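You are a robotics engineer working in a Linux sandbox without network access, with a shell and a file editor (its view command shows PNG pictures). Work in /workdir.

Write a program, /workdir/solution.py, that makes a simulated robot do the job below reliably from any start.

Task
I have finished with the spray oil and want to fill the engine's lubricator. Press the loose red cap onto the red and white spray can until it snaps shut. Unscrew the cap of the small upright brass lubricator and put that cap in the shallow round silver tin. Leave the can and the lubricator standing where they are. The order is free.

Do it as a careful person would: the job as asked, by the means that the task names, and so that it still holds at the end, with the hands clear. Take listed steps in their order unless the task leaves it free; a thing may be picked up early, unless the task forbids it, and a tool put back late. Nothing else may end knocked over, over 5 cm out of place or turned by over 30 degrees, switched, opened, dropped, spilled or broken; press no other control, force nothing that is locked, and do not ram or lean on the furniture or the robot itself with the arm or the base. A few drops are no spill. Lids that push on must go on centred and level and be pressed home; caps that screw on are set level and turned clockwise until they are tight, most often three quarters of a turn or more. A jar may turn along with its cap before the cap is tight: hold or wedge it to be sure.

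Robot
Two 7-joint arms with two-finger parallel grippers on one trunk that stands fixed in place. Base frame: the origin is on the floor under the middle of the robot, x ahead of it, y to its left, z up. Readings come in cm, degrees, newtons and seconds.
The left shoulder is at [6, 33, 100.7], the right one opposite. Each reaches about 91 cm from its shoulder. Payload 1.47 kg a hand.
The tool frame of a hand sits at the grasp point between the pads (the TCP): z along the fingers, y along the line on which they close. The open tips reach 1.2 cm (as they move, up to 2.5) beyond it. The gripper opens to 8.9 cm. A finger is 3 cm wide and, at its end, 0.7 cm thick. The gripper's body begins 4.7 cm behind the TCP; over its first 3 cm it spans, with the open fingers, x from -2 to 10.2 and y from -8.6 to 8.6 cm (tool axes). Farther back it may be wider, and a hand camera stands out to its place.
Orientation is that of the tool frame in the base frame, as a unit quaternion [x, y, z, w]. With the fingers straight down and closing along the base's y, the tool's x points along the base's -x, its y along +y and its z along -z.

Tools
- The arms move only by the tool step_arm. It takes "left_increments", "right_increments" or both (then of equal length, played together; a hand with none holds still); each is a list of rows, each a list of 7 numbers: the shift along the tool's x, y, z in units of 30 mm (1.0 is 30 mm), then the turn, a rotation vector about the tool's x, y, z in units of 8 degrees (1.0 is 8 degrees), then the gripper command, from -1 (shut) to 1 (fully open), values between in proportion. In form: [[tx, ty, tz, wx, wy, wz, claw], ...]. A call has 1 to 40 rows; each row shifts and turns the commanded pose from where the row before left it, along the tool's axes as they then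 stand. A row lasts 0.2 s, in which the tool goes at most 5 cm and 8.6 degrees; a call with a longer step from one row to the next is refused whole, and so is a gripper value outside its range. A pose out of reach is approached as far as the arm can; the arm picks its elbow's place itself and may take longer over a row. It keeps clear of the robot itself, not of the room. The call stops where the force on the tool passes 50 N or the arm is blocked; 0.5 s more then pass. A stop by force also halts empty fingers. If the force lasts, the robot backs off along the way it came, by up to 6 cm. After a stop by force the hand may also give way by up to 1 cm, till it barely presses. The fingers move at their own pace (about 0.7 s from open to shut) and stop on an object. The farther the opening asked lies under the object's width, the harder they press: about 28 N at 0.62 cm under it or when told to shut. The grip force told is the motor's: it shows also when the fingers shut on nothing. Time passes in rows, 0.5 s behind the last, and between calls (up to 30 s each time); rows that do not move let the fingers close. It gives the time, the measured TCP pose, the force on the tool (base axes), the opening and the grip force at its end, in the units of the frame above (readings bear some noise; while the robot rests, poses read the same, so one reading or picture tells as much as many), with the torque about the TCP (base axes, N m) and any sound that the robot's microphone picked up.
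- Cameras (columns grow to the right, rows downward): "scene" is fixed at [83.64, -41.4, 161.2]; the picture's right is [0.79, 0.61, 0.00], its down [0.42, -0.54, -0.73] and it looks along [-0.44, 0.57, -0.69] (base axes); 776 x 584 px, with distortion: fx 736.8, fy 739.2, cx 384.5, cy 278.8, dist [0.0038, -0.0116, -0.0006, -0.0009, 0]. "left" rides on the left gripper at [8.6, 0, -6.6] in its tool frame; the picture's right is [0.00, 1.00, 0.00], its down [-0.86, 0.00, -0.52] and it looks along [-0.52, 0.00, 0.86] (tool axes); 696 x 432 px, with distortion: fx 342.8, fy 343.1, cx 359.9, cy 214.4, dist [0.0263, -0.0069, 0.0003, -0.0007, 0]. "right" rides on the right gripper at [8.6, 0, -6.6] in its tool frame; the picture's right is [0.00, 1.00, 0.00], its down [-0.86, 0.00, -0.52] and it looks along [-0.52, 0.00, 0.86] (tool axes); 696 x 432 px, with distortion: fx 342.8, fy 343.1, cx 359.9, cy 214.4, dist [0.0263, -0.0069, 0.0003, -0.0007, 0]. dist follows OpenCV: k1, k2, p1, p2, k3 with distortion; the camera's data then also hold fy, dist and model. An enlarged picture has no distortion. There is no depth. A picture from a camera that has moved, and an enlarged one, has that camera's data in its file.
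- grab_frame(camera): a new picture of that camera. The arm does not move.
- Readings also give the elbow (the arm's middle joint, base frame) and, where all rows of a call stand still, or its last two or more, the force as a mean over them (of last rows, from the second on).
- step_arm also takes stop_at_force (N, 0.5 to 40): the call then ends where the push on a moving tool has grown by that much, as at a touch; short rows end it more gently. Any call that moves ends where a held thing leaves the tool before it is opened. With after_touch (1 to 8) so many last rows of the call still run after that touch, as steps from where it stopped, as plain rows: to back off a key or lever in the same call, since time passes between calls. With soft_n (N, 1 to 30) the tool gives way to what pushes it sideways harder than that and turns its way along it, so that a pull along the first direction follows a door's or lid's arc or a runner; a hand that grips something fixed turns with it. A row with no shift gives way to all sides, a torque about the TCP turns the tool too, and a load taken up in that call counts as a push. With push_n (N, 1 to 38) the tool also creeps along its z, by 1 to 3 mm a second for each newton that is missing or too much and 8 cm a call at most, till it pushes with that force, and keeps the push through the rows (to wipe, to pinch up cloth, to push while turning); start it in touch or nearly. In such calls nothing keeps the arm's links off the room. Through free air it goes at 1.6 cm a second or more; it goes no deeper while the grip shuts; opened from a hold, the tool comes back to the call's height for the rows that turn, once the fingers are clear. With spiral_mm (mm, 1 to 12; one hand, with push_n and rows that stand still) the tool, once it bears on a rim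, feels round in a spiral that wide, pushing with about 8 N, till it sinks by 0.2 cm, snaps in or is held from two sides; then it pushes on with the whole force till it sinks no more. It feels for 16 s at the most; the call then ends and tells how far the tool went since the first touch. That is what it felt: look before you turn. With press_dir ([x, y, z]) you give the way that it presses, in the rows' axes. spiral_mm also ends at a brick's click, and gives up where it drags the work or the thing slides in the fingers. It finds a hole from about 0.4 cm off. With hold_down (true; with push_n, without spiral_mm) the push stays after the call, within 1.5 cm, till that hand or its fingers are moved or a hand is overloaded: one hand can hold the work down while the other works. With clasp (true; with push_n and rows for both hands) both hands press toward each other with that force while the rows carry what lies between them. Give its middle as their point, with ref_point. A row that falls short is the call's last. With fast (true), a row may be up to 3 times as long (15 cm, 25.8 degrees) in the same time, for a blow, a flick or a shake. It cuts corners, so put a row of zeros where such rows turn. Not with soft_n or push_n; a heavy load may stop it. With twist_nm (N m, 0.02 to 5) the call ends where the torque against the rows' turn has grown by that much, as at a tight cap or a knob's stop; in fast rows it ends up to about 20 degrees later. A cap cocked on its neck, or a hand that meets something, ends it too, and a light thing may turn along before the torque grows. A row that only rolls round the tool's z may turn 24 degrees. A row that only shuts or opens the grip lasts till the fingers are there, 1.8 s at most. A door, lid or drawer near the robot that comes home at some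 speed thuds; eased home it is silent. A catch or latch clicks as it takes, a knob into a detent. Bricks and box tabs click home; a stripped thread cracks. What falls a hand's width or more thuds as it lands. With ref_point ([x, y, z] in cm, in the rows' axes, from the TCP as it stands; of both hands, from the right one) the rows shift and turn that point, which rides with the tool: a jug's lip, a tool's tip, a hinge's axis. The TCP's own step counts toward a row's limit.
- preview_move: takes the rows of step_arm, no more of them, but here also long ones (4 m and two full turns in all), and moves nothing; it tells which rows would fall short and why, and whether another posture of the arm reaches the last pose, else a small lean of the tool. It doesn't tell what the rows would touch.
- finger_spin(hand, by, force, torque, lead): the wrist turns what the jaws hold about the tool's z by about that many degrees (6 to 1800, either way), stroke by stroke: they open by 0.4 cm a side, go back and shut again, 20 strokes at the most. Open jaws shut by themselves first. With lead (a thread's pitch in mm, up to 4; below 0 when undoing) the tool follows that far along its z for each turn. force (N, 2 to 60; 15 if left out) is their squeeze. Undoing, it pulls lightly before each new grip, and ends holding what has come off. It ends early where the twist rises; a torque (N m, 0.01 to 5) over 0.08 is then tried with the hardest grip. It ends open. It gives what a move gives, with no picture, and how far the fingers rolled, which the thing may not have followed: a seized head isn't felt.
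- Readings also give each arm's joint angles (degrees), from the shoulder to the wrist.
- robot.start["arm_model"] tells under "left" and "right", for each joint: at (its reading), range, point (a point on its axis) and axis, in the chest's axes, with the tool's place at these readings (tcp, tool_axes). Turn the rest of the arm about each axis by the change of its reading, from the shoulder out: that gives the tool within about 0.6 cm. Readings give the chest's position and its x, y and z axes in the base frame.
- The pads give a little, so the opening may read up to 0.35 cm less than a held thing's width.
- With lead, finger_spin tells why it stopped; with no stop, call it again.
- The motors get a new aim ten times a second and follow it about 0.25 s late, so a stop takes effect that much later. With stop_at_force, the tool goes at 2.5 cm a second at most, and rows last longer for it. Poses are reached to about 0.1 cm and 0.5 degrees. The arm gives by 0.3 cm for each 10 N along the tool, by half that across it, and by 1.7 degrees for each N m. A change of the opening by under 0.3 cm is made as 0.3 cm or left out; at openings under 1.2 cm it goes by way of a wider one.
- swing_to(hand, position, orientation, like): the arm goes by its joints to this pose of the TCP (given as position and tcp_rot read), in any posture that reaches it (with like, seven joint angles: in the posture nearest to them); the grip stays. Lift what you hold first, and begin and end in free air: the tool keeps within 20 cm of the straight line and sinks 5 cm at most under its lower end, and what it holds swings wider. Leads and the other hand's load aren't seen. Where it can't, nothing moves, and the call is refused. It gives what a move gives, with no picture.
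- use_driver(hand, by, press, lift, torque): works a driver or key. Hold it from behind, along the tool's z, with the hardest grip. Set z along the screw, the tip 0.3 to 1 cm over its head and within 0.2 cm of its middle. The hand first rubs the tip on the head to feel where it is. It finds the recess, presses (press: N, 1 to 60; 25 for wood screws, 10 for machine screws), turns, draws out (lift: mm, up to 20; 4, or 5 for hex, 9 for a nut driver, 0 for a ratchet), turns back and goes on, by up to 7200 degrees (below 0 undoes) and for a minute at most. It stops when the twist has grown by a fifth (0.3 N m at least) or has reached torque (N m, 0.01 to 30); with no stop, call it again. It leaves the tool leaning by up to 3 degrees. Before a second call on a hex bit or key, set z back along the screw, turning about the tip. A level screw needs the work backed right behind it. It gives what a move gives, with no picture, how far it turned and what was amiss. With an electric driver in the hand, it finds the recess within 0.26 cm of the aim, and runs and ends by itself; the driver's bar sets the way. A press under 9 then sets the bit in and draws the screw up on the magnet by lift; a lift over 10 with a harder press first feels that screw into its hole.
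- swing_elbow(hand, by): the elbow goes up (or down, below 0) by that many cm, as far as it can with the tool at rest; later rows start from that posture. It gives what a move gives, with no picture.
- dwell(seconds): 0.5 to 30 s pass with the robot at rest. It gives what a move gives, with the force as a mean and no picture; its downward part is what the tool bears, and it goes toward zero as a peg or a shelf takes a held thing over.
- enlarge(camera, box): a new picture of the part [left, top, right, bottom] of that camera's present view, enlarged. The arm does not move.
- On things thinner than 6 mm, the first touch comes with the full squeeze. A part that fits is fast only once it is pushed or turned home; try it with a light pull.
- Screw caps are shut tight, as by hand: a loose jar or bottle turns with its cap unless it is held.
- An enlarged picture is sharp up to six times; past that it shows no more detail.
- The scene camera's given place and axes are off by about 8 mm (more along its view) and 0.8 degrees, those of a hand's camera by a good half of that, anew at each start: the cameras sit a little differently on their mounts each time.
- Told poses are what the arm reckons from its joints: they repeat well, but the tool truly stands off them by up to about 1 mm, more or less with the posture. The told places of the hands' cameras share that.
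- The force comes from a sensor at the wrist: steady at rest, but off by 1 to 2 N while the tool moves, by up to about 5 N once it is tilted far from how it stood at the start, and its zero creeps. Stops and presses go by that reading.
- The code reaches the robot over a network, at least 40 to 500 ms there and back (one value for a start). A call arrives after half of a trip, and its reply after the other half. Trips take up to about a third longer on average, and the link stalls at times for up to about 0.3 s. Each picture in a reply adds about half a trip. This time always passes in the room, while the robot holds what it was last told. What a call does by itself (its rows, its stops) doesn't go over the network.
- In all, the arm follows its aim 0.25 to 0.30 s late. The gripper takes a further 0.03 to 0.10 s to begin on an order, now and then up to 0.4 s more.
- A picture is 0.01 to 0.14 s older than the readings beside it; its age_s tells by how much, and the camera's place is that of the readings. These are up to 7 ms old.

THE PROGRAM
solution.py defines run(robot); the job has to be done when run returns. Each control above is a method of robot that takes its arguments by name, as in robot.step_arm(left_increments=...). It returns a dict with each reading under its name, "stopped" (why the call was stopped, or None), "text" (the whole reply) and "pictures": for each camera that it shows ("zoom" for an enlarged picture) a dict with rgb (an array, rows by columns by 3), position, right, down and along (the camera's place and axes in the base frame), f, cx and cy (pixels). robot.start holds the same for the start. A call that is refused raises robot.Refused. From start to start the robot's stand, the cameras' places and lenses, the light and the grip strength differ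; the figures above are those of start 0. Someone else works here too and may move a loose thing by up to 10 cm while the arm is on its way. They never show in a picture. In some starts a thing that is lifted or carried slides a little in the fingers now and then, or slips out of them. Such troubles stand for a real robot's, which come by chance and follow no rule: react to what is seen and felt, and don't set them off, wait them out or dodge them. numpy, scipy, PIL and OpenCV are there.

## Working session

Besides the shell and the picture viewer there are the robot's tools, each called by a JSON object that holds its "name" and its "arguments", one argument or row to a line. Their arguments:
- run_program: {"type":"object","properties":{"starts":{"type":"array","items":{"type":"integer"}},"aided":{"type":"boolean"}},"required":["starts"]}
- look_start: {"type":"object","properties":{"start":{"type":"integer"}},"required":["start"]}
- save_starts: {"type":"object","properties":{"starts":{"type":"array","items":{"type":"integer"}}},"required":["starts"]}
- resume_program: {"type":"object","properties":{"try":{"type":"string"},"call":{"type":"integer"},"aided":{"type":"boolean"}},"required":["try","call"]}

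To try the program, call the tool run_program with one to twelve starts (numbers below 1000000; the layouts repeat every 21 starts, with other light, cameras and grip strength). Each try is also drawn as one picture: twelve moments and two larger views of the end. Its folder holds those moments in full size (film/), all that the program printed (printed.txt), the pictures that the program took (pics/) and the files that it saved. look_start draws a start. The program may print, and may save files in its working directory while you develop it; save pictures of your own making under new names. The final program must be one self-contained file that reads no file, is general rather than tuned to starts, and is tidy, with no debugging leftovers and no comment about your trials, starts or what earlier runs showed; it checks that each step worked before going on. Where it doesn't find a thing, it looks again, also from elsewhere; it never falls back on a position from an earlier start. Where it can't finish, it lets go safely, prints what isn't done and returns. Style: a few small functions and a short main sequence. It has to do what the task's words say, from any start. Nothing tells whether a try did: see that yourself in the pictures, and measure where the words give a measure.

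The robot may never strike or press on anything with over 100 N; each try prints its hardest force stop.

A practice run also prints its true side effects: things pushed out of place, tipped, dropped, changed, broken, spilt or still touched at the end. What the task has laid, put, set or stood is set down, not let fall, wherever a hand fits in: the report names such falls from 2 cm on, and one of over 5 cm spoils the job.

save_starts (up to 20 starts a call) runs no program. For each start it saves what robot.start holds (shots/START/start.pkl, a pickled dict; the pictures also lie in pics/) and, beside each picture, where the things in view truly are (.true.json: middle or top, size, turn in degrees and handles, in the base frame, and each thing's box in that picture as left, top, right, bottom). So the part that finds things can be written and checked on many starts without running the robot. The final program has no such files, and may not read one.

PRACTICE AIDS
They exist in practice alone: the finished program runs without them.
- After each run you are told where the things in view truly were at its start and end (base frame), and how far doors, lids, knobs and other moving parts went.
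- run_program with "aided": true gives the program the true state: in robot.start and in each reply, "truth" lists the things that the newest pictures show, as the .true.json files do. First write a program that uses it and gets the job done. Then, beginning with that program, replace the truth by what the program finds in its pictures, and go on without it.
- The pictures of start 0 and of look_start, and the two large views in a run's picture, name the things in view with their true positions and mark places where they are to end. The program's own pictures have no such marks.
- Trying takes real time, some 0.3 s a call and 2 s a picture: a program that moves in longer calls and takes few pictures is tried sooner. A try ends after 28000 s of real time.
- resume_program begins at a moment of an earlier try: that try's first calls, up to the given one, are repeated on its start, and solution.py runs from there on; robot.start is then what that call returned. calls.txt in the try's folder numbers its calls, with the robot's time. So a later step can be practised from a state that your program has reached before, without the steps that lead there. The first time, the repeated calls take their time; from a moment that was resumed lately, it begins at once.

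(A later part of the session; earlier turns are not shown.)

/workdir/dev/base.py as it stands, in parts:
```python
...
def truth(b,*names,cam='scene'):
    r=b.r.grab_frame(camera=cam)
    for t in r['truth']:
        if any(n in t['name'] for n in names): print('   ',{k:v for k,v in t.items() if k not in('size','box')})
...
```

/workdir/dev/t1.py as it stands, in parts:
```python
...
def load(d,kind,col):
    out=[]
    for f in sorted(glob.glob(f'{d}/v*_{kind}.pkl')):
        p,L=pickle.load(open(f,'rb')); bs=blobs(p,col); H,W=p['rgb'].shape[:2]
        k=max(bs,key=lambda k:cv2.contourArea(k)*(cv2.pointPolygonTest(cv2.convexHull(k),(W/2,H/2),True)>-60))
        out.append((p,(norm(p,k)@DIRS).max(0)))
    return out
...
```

View /workdir/m.png

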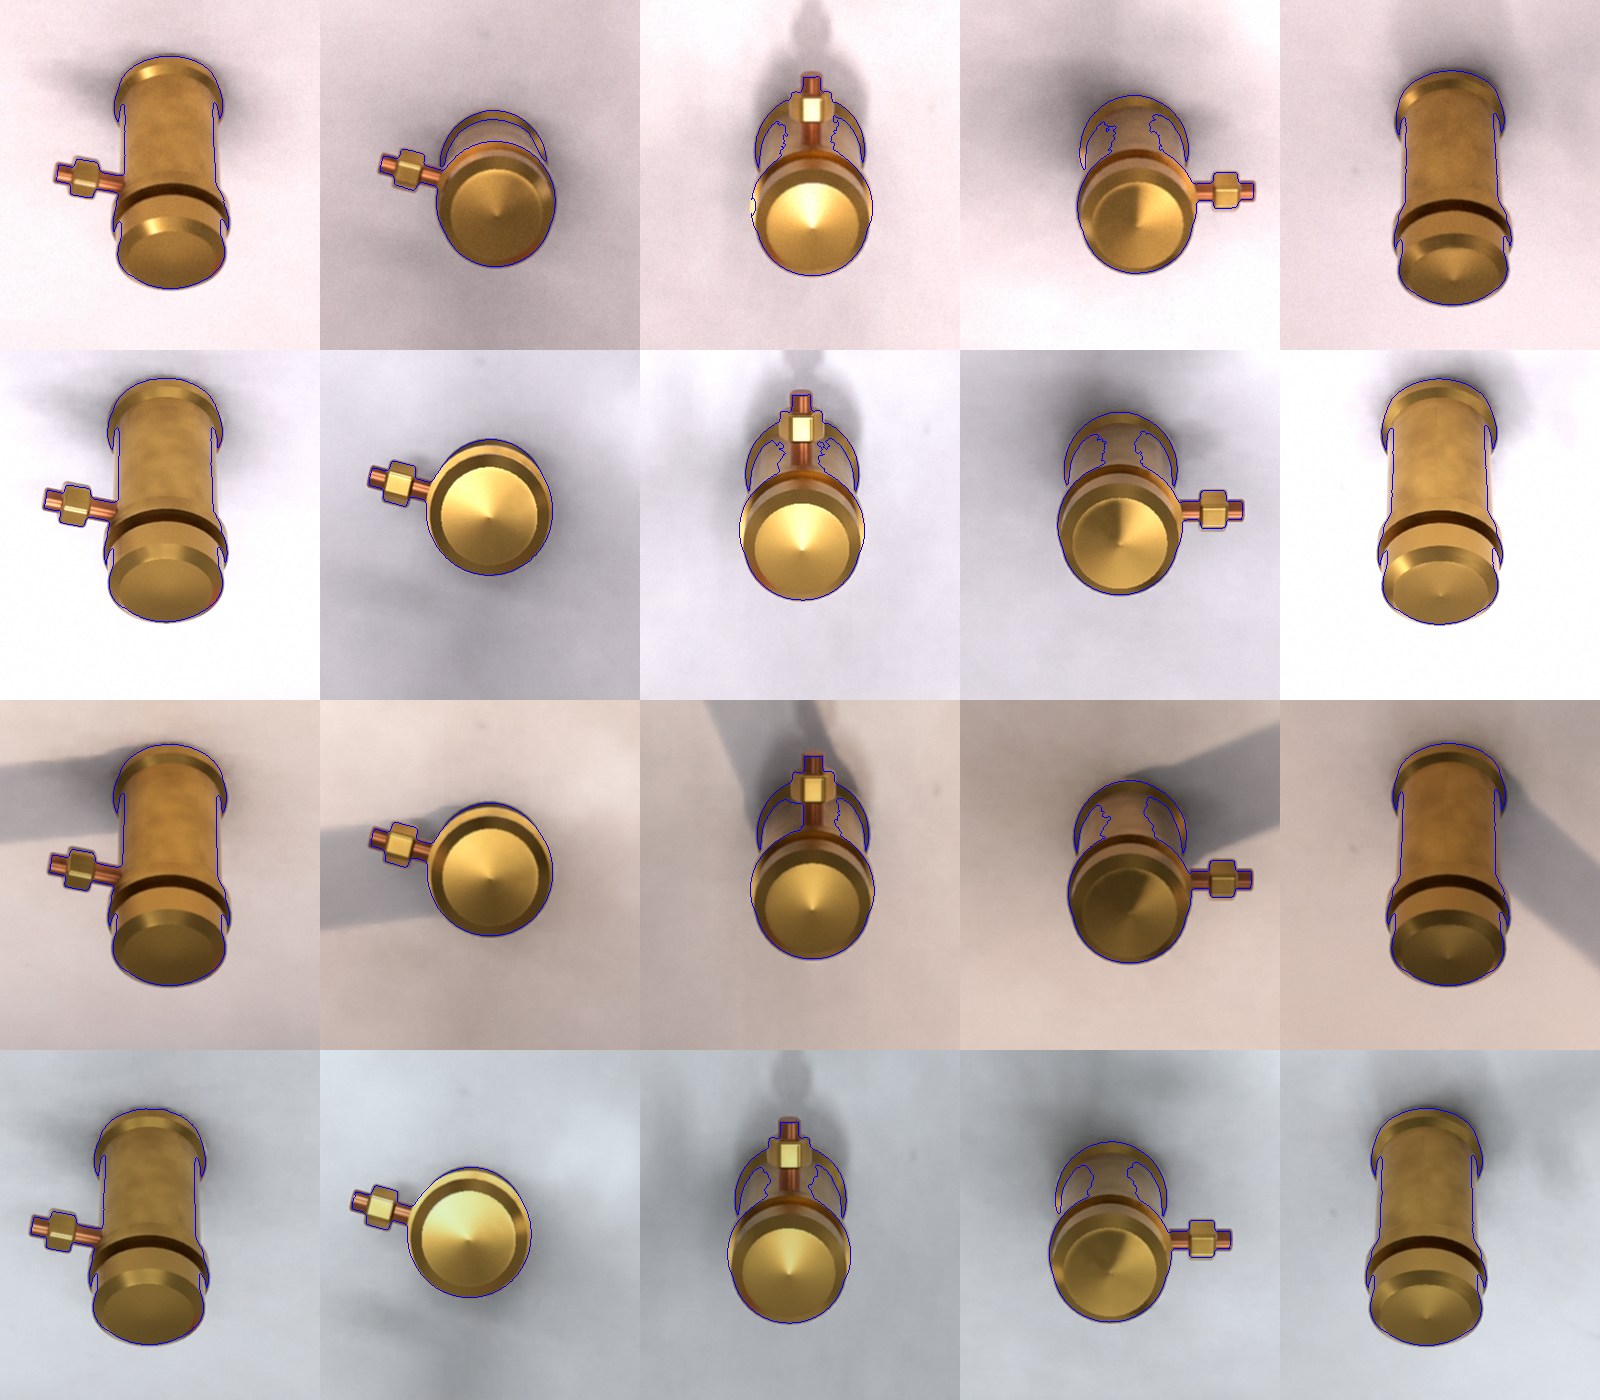

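```bash
cd /workdir; ls; ls dev runs; cat mk.sh; cat dev/base.py; cat dev/per.py
```

```text
dev
g_v01_side.png
g_v02_side.png
g_v03_side.png
g_v04_side.png
g_v05_side.png
g_v06_side.png
g_v07_back.png
g_v08_back.png
g_v09_back.png
g_v10_back.png
g_v11_back.png
g_v12_back.png
m.png
m_left_a.png
m_scene_a.png
mk.sh
mm.py
mont.py
pics
runs
shots
solution.py
start0
summ.py
dev:
base.py
e1.py
e2.py
e3.py
e4.py
e5.py
e6.py
e7.py
e8.py
e9.py
grid.py
per.py
prof.py
t1.py
t2.py

runs:
003_start0
004_start0
005_start0
006_start0
007_start0
008_start0
009_start0
010_start0
011_start1
011_start10
011_start11
011_start12
011_start2
011_start3
011_start4
011_start5
011_start6
011_start7
011_start8
011_start9
012_start0
013_start2
013_start3
013_start4
013_start7
#!/bin/bash
cat dev/base.py dev/$1.py > solution.py
import numpy as np, cv2, pickle
from scipy.spatial.transform import Rotation as Rot
np.set_printoptions(precision=2,suppress=True,linewidth=200)
class Bot:
    def __init__(s,robot):
        s.r=robot; s.last=robot.start; s.claw={h:(-1 if robot.start[h+'_finger_force']>5 else robot.start[h+'_finger_gap']/8.87*2-1) for h in('left','right')}; s.n=0
        for h in s.claw: s.claw[h]=float(np.clip(s.claw[h],-1,1))
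    def pose(s,h): return np.array(s.last[h+'_position'],float),Rot.from_quat(s.last[h+'_tcp_rot']).as_matrix()
    def rows(s,h,p,R=None,step=3.5,turn=7.5,claw=None):
        p0,R0=s.pose(h); R=R0 if R is None else R; p=np.array(p,float)
        w=Rot.from_matrix(R0.T@R).as_rotvec()
        n=int(max(1,np.ceil(np.linalg.norm(p-p0)/step),np.ceil(np.degrees(np.linalg.norm(w))/turn)))
        out=[]
        for i in range(n):
            Ri=R0@Rot.from_rotvec(w*i/n).as_matrix()
            out.append([*map(float,Ri.T@(p-p0)/n/3),*map(float,np.degrees(w)/n/8),s.claw[h] if claw is None else claw])
        return out
    def step(s,h,rows,**k):
        s.last=s.r.step_arm(**{h+'_increments':rows},**k); s.claw[h]=rows[-1][6]; return s.last
    def move(s,h,p,R=None,step=3.5,turn=7.5,claw=None,**k):
        rows=s.rows(h,p,R,step,turn,claw)
        for i in range(0,len(rows),40):
            s.step(h,rows[i:i+40],**k)
            if s.last['stopped']: break
        s.show(h,'move',p,R); return s.last
    def show(s,h,tag,p=None,R=None):
        q,Q=s.pose(h); L=s.last
        e='' if p is None else f'err {q-p}'
        if R is not None: e+=' rot %.1f'%np.degrees(Rot.from_matrix(Q.T@R).magnitude())
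        print(f"{L['time_s']:.1f} {tag} {h} {q} {e} F {L[h+'_force']} M {L[h+'_moment']} gap {L[h+'_finger_gap']} {L[h+'_finger_force']} J {L[h+'_joint angles']} stop {L['stopped']}")
    def grip(s,h,gap):
        s.step(h,[[0,0,0,0,0,0,float(np.clip(gap/8.87*2-1,-1,1))]]); s.show(h,'grip')
    def swing(s,h,p,R,**k):
        s.last=s.r.swing_to(hand=h,position=list(map(float,p)),orientation=list(map(float,Rot.from_matrix(R).as_quat())),**k); s.show(h,'swing',p,R)
    def pic(s,c,name=None):
        r=s.r.grab_frame(camera=c); p=r['pictures'][c]; s.save(p,name or c); return p
    def zoom(s,c,box,name=None):
        r=s.r.enlarge(camera=c,box=[int(b) for b in box]); p=r['pictures']['zoom']; s.save(p,name or c+'z'); return p
    def save(s,p,name):
        s.n+=1; cv2.imwrite(f'v{s.n:02d}_{name}.png',p['rgb'][...,::-1]); pickle.dump((dict(p),{k:v for k,v in s.last.items() if k!='pictures'}),open(f'v{s.n:02d}_{name}.pkl','wb'))
def tool(yaw,elev=90):
    """fingers point along heading yaw, elev degrees below the horizontal; camera on top/behind"""
    a,e=np.radians([yaw,elev]); hd=np.array([np.cos(a),np.sin(a),0]); up=np.array([0,0,1.])
    z=hd*np.cos(e)-up*np.sin(e); x=hd*np.sin(e)+up*np.cos(e)
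    return np.column_stack([x,np.cross(z,x),z])
def proj(p,X):
    d=np.asarray(X,float)-p['position']; z=d@p['along']
    return np.stack([p['cx']+p['f']*(d@p['right'])/z,p['cy']+p.get('fy',p['f'])*(d@p['down'])/z],-1)
def around(p,X,r):
    u=proj(p,X); k=r*p['f']/((np.array(X)-p['position'])@p['along']); H,W=p['rgb'].shape[:2]
    return [max(0,u[0]-k*1.3),max(0,u[1]-k),min(W,u[0]+k*1.3),min(H,u[1]+k)]
def truth(b,*names,cam='scene'):
    r=b.r.grab_frame(camera=cam)
    for t in r['truth']:
        if any(n in t['name'] for n in names): print('   ',{k:v for k,v in t.items() if k not in('size','box')})
def extra(L): return {k:v for k,v in L.items() if not k.startswith(('left_','right_','chest','text','truth','pictures'))}
def Rz(a): return Rot.from_euler('z',a,degrees=True).as_matrix()
def turn_rows(R,deg,claw,rise=0,per=5):
    n=int(np.ceil(abs(deg)/per)); up=R.T@[0,0,1.]
    return [[*map(float,up*rise/n/3),*map(float,up*deg/n/8),claw]]*n
import numpy as np, cv2, pickle, glob
from scipy.spatial.transform import Rotation as Rot
from scipy.optimize import least_squares
np.set_printoptions(precision=2,suppress=True,linewidth=200)
ANG=np.radians(np.arange(0,360,10)); DIRS=np.stack([np.cos(ANG),np.sin(ANG)])
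def rings(*prof):
    a=np.radians(np.arange(0,360,4))
    return np.concatenate([np.stack([r*np.cos(a),r*np.sin(a),z+0*a],1) for r,z in prof])
def balanced(rgb):
    f=cv2.GaussianBlur(rgb.astype(np.float32),(0,0),0.8)+6
    flat=f.reshape(-1,3); sat=np.ptp(flat,axis=1)/flat.max(1)
    keep=flat[(sat<0.25)&(flat.max(1)<255)&(flat.min(1)>60)]
    w=np.median(keep/keep.mean(1,keepdims=True),0) if len(keep)>500 else np.ones(3)
    return f/w
def colour_mask(rgb,c):
    r,g,b=balanced(rgb).transpose(2,0,1)
    if c=='red': m=((r-g)/r>0.25)&(g-b<0.5*(r-g))&(r>35)
    else: m=((g-b)/g>0.24)&(r>g)&(g-b>0.3*(r-g))&(r>30)
    return m.astype(np.uint8)
def norm(p,px):
    K=np.array([[p['f'],0,p['cx']],[0,p.get('fy',p['f']),p['cy']],[0,0,1]])
    return cv2.undistortPoints(px.reshape(-1,1,2).astype(float),K,np.array(p.get('dist',np.zeros(5)),float)).reshape(-1,2)
def blobs(p,c):
    m=colour_mask(p['rgb'],c)
    cs,_=cv2.findContours(m,cv2.RETR_EXTERNAL,cv2.CHAIN_APPROX_NONE)
    return [k for k in cs if cv2.contourArea(k)>30]
def frame(p,c):
    R=np.column_stack([p['right'],p['down'],p['along']])
    return p['position']+R@c[:3], R@Rot.from_rotvec(np.radians(c[3:])).as_matrix()
def support(p,c,pts):
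    o,R=frame(p,c); q=(pts-o)@R; s=(q[:,:2]/q[:,2:])@DIRS
    return s.max(0),s.argmax(0),q[:,2].mean()
```

```bash
cd /workdir; cat dev/t1.py; cat dev/t2.py; cat dev/e9.py; cat dev/e5.py; cat dev/e6.py
```

```text
import sys; sys.path.insert(0,'dev')
from per import *
def load(d,kind,col):
    out=[]
    for f in sorted(glob.glob(f'{d}/v*_{kind}.pkl')):
        p,L=pickle.load(open(f,'rb')); bs=blobs(p,col); H,W=p['rgb'].shape[:2]
        k=max(bs,key=lambda k:cv2.contourArea(k)*(cv2.pointPolygonTest(cv2.convexHull(k),(W/2,H/2),True)>-60))
        out.append((p,(norm(p,k)@DIRS).max(0)))
    return out
def capm(s): 
    R,H,e=s; return rings((R,0),*[(R-e+e*np.cos(t),H-e+e*np.sin(t)) for t in np.radians([0,15,30,45,60,90])])
def lubm(s,yaw=-90):
    rb,rt,zt,rc,zc,rd,zd,L,zp=s
    a=np.radians(np.arange(0,360,30))
    pipe=np.concatenate([np.stack([x+0*a,r*np.cos(a),zp+r*np.sin(a)],1) for x,r in((L,.2),(L-.3,.35),(L-.75,.35))])@Rot.from_euler('z',yaw,degrees=True).as_matrix().T
    return np.concatenate([rings((rb,0),(rb,.27),(rt,3.0),(rt,zt),(rc,zc),(rd,zd),(0,4.3)),pipe])
D=sorted(glob.glob('runs/013_*')); T=[pickle.load(open(d+'/truth.pkl','rb')) for d in D]
for kind,col,model,s0,name in (('cap','red',capm,[3.3,4.55,.4],'lid'),('lub','brass',lubm,[1.1,1.1,3.28,1.0,4.0,.8,4.15,2.2,2.5],'lubricator cap')):
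    V=[load(d,kind,col) for d in D]; X=[np.array([*t[name][:2],88]) for t in T]
    def res(v,c,pts):
        r=[]
        for p,h in v:
            s,i,z=support(p,c,pts); r.append((h-s)*z*((i>=90) if kind=='cap' else 1))
        return np.concatenate(r)
    n=len(s0)
    def f(x):
        m=model(x[:n]); return np.concatenate([res(v,x[n+6*k:n+6*k+6],m+X[k])/0.1 for k,v in enumerate(V)]+[x[n:]/0.45,(x[:n]-s0)/0.15])
    x=least_squares(f,np.r_[s0,np.zeros(6*len(V))],x_scale=0.1).x; print(kind,np.round(x[:n],3).tolist())
    m=model(x[:n])
    for k,v in enumerate(V):
        c=x[n+6*k:n+6*k+6]
        g=lambda y:np.r_[res(v,y[3:],m+y[:3])/0.1,y[3:]/0.45]
        y=least_squares(g,np.r_[X[k]+0.5,np.zeros(6)]).x
        print(D[k],'cam',c,'rms',res(v,c,m+X[k]).reshape(len(v),-1).std(1)*10,'| free',y[:3]-X[k],y[3:],res(v,y[3:],m+y[:3]).reshape(len(v),-1).std(1)*10)
import sys; sys.path.insert(0,'dev')
from per import *
ims=[]
for d in sorted(glob.glob('runs/013_*')):
    for f in sorted(glob.glob(f'{d}/v*_lub.pkl')):
        p,L=pickle.load(open(f,'rb')); im=p['rgb'][...,::-1].copy()
        cv2.drawContours(im,blobs(p,'brass'),-1,(255,0,0),1); ims.append(im[40:390,190:510])
cv2.imwrite('m.png',np.vstack([np.hstack(ims[i:i+5]) for i in range(0,20,5)]))
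def view(b,h,X,yaw,elev,dist,aim=-12):
    R=tool(yaw,elev); a=np.radians(31.2+aim)
    d=R@np.array([-np.sin(a),0,np.cos(a)])
    P=X-d*dist-R@[8.6,0,-6.6]
    b.move(h,P,R)
    p=dict(b.mount[h]); P,R=b.pose(h)
    for k in ('right','down','along'): p[k]=R@p[k]
    p['position']=P+R@p['position']
    return p
def run(robot):
    b=Bot(robot); log=open('log.txt','w')
    def show(h,tag,p=None,R=None):
        print(h,b.pose(h)[0],b.pose(h)[0]-p,b.last[h+'_joint angles'],b.last['stopped'],file=log,flush=True)
    b.show=show
    b.mount={}
    for h in('left','right'):
        p=dict(robot.start['pictures'][h]); P,R=b.pose(h)
        for k in ('right','down','along'): p[k]=R.T@p[k]
        p['position']=R.T@(p['position']-P); b.mount[h]=p
    b.move('left',[52,18,120],tool(195)); b.move('right',[52,-12,120],tool(165))
    T={}
    for h in('left','right'):
        r=robot.grab_frame(camera=h); b.save(r['pictures'][h],'survey_'+h)
        for t in r['truth']: T[t['name']]=np.array(t['centre'])
    pickle.dump(T,open('truth.pkl','wb'))
    X=T['lid']; h='right'
    for v in ((165,90,30),(130,110,32),(90,90,30),(20,80,30),(150,65,32)):
        p=view(b,h,X,*v); b.zoom(h,around(p,X,6),'cap')
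    X=T['penetrating oil can']-[0,0,7]
    for v in ((165,105,34),(120,105,34)):
        p=view(b,h,X,*v,aim=0); b.zoom(h,around(p,X,6),'can')
    b.move('right',[45,-15,120],tool(165))
    X=T['lubricator cap']-[0,0,1.6]; h='left'
    for v in ((195,115,24),(195,70,28),(270,90,30),(360,90,28),(430,115,22)):
        p=view(b,h,X,*v); b.zoom(h,around(p,X,4),'lub')
    X=T['nut tin']
    for v in ((450,90,24),(490,105,22)):
        p=view(b,h,X,*v); b.zoom(h,around(p,X,5),'tin')
def run(robot):
    b=Bot(robot); sc=robot.start['pictures']['scene']
    A=np.array([57.5,15,88.]); H=60; hd=np.array([np.cos(np.radians(H)),np.sin(np.radians(H)),0]); UP=np.array([0,0,1.])
    C=np.array([1.55,0,2.5])
    b.move('left',[52,25,115],tool(290),claw=-0.1)
    b.move('left',[58,25,112],tool(H-30,110))
    RL=tool(H,25); PL=A+hd*0.5+UP*3.1-RL@C
    b.move('right',[42,-8,120],tool(100,70),claw=0)
    b.move('right',PL-hd*5+UP*18,RL)
    b.move('right',PL-hd*5+UP*2,RL,stop_at_force=8)
    b.pic('right'); b.pic('scene')
    b.move('right',PL-hd*2,RL,stop_at_force=5)
    b.move('right',PL,RL,stop_at_force=5)
    b.pic('right')
    b.grip('right',0)
    b.pic('right');b.zoom('scene',around(sc,[57.5,15,91],5),'lub')
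    truth(b,'lubri',cam='right')
    RU=tool(H-30,120); PU=A+UP*3.45+Rz(-30)@hd*0.2-RU@C
    r=robot.preview_move(left_increments=b.rows('left',PU+UP*3,RU)); print(r['text'])
    b.move('left',PU+UP*3,RU,stop_at_force=8)
    b.pic('scene')
    b.move('left',PU,RU,stop_at_force=4)
    b.pic('left');b.pic('right');b.zoom('scene',around(sc,[57.5,15,91],5),'lub')
    b.grip('left',0)
    truth(b,'lubri',cam='right')
    for k in range(6):
        p,R=b.pose('left')
        b.step('left',turn_rows(R,10,-1),ref_point=list(map(float,R.T@(A+UP*3.8-p))))
        b.show('left','turn'); b.show('right','   '); print(extra(b.last))
        truth(b,'lubri',cam='right')
    b.pic('left');b.pic('right');b.pic('scene')
def run(robot):
    b=Bot(robot); b.claw={'left':-1,'right':-1}
    A=np.array([57.5,15.05,88.]); H=60; hd=np.array([np.cos(np.radians(H)),np.sin(np.radians(H)),0]); UP=np.array([0,0,1.])
    C=np.array([1.55,0,2.5])
    for k in range(16):
        p,R=b.pose('left')
        b.grip('left',3.3)
        RU=tool(H-30,120); PU=A+UP*(3.5+0.02*k)+Rz(-30)@hd*0.2-RU@C
        b.move('left',p+UP*1.2); b.move('left',PU+UP*1.2,RU); b.move('left',PU,RU); b.grip('left',0)
        p,R=b.pose('left')
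        b.step('left',turn_rows(R,65,-1,0.02),ref_point=list(map(float,R.T@(A+UP*3.8-p))))
        b.show('left','TURN'); b.show('right','TURN'); print('HEARD',b.last.get('heard'))
        truth(b,'lubri',cam='right')
        if k%3==2:
            b.step('left',[[*map(float,R.T@UP*0.1/3),0,0,0,-1]]*3+[[0]*6+[-1]]*2); b.show('left','PULL'); b.show('right','PULL');truth(b,'lubri',cam='right')
            b.step('left',[[*map(float,R.T@UP*-0.1/3),0,0,0,-1]]*3+[[0]*6+[-1]]*2); b.show('left','BACK'); b.show('right','BACK')
            b.pic('left')
    b.pic('left');b.pic('right')
    p,R=b.pose('left')
    b.move('left',p+UP*2,step=0.2,stop_at_force=4)
    b.pic('left');b.pic('right');truth(b,'lubri',cam='right')
```

```bash
cd /workdir; python3 dev/t1.py; python3 dev/t2.py; python3 -c "
import pickle
for s in (2,3,4,7):
    print(pickle.load(open(f'runs/013_start{s}/truth.pkl','rb')))
"; ls shots/0 shots/0/pics; cat shots/0/pics/*scene*.true.json | head -150
```

```text
cap [3.229, 4.499, 0.452]
runs/013_start2 cam [ 0.1  -0.13  0.71  0.15  0.2  -0.11] rms [0.13 0.12 0.08 0.07 0.1 ] | free [-0.02  0.    0.1 ] [ 0.1  -0.14  0.63  0.06  0.14  0.1 ] [0.07 0.08 0.1  0.08 0.06]
runs/013_start3 cam [ 0.03 -0.24  0.16  0.29  0.14 -0.  ] rms [0.14 0.09 0.18 0.23 0.11] | free [-0.02 -0.03  0.03] [ 0.1  -0.21  0.13  0.28 -0.03  0.09] [0.08 0.11 0.14 0.09 0.1 ]
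runs/013_start4 cam [-0.47 -0.17 -0.12 -0.17  0.66 -0.3 ] rms [0.78 0.27 0.31 0.89 0.27] | free [-0.14 -0.1   0.01] [-0.21  0.03 -0.11  0.13 -0.1   0.02] [0.18 0.09 0.27 0.16 0.08]
runs/013_start7 cam [ 0.78 -0.05  0.62  0.18  0.56 -0.05] rms [0.08 0.12 0.07 0.09 0.13] | free [-0.   -0.01  0.05] [ 0.79 -0.06  0.56  0.11  0.51  0.04] [0.1  0.08 0.08 0.09 0.15]
lub [0.992, 1.131, 3.028, 1.005, 3.999, 0.778, 4.199, 2.034, 2.542]
runs/013_start2 cam [ 0.36 -0.26 -0.13 -0.15 -1.35 -0.22] rms [1.06 1.9  1.06 1.37 1.13] | free [-0.12 -0.18 -0.25] [-0.35 -0.37 -0.1  -0.06  0.18  0.04] [0.59 1.44 0.4  0.38 0.39]
runs/013_start3 cam [ 0.08  0.41  1.03  0.52 -0.02 -0.21] rms [0.88 0.57 0.44 0.83 0.82] | free [-0.05  0.1   0.02] [ 0.06  0.14  0.91 -0.18  0.01  0.04] [0.29 0.28 0.21 0.26 0.27]
runs/013_start4 cam [ 0.56  0.21  0.87  0.68 -1.49 -0.86] rms [1.01 0.96 0.36 1.1  0.95] | free [-0.16 -0.01 -0.12] [ 0.02 -0.12  0.77  0.06 -0.32 -0.2 ] [0.49 0.54 0.37 0.31 0.3 ]
runs/013_start7 cam [-0.11  0.27  0.49  0.84  0.96  0.1 ] rms [0.49 0.72 0.61 0.82 0.61] | free [ 0.05  0.1  -0.01] [ 0.19  0.06  0.49  0.33  0.3  -0.04] [0.26 0.21 0.29 0.26 0.24]
{'penetrating oil can': array([62.5, -5. , 96.1]), 'brass lubricator': array([62.5, 14.4, 89.7]), 'lubricator cap': array([62.5, 15. , 91.8]), 'lid': array([ 64. , -17. ,  90.3]), 'nut tin': array([74.5, 21. , 88.8]), 'brass pump eccentric': array([ 76. , -23.6,  89. ]), 'pump strap cap': array([ 76. , -23.5,  88.4]), 'pump eccentric rod': array([ 77.6, -20.7,  88.4]), 'big end nut': array([78.5,  0.3, 90. ]), 'connecting rod': array([76.5,  1.5, 89. ]), 'strap cap': array([81. ,  7. , 89.7]), 'big end cap': array([79.4, -0.1, 89.3]), 'crankshaft': array([80. ,  3.5, 89.9]), 'second connecting rod': array([80.3, 31.1, 89. ]), 'second big end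 cap': array([79.5, 34.3, 88.8])}
{'penetrating oil can': array([57.5, -5. , 96.1]), 'brass lubricator': array([57.5, 14.4, 89.7]), 'lubricator cap': array([57.5, 15. , 91.8]), 'lid': array([ 59. , -17. ,  90.3]), 'nut tin': array([69.5, 21. , 88.8]), 'brass pump eccentric': array([ 71. , -23.6,  89. ]), 'pump strap cap': array([ 71. , -23.5,  88.4]), 'pump eccentric rod': array([ 72.6, -20.7,  88.4]), 'big end nut': array([73.5,  0.3, 90. ]), 'connecting rod': array([71.5,  1.5, 89. ]), 'strap cap': array([76. ,  7. , 89.7]), 'big end cap': array([74.4, -0.1, 89.3]), 'crankshaft': array([75. ,  3.5, 89.9]), 'second connecting rod': array([75.3, 31.1, 89. ]), 'second big end cap': array([74.5, 34.3, 88.8]), 'eccentric rod': array([78.9,  5.4, 89.7])}
{'penetrating oil can': array([57.5,  0. , 96.1]), 'brass lubricator': array([57.5, 19.4, 89.7]), 'lubricator cap': array([57.5, 20. , 91.8]), 'lid': array([ 59. , -12. ,  90.3]), 'nut tin': array([69.5, 26. , 88.8]), 'brass pump eccentric': array([ 71. , -18.6,  89. ]), 'pump strap cap': array([ 71. , -18.5,  88.4]), 'pump eccentric rod': array([ 72.6, -15.7,  88.4]), 'connecting rod': array([71.5,  6.5, 89. ]), 'strap cap': array([76. , 12. , 89.7]), 'big end nut': array([73.5,  5.3, 90. ]), 'crankshaft': array([75. ,  8.5, 89.9]), 'big end cap': array([74.4,  4.9, 89.3]), 'eccentric rod': array([78.9, 10.4, 89.7]), '5 BA spanner': array([ 70. , -33. ,  88.1]), 'second connecting rod': array([75.3, 36.1, 89. ])}
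{'penetrating oil can': array([57.5,  0. , 96.1]), 'brass lubricator': array([57.5, 19.4, 89.7]), 'lubricator cap': array([57.5, 20. , 91.8]), 'lid': array([ 59. , -12. ,  90.3]), 'nut tin': array([69.5, 26. , 88.8]), 'brass pump eccentric': array([ 71. , -18.6,  89. ]), 'pump strap cap': array([ 71. , -18.5,  88.4]), 'pump eccentric rod': array([ 72.6, -15.7,  88.4]), 'connecting rod': array([71.5,  6.5, 89. ]), 'strap cap': array([76. , 12. , 89.7]), 'strap nut': array([76.9, 11.3, 91.1]), 'big end nut': array([73.5,  5.3, 90. ]), 'crankshaft': array([75. ,  8.5, 89.9]), 'big end cap': array([74.4,  4.9, 89.3]), 'eccentric rod': array([78.9, 10.4, 89.7]), '5 BA spanner': array([ 70. , -33. ,  88.1])}
shots/0:
pics
start.pkl

shots/0/pics:
000_left.json
000_left.png
000_left.true.json
000_right.json
000_right.png
000_right.true.json
000_scene.json
000_scene.png
000_scene.true.json
{"time_s": 0.0, "things": [{"name": "penetrating oil can", "centre": [57.5, -5.0, 96.1], "size": [6.6, 6.6, 16.2], "yaw": -90.0, "tilt": 0, "foot_top_z": [88.0, 104.1], "box": [360, 382, 424, 507]}, {"name": "brass lubricator", "centre": [57.5, 14.4, 89.7], "size": [3.3, 2.2, 3.4], "yaw": -90.0, "tilt": 0, "foot_top_z": [88.0, 91.4], "box": [477, 348, 498, 376]}, {"name": "lid", "centre": [59.0, -17.0, 90.3], "size": [6.6, 6.6, 4.6], "yaw": -90.0, "tilt": 0, "foot_top_z": [88.0, 92.5], "box": [297, 523, 365, 587]}, {"name": "lubricator cap", "centre": [57.5, 15.0, 91.8], "size": [2.0, 2.0, 1.1], "yaw": -90.0, "tilt": 0, "foot_top_z": [91.2, 92.3], "box": [481, 342, 498, 357]}]}
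```

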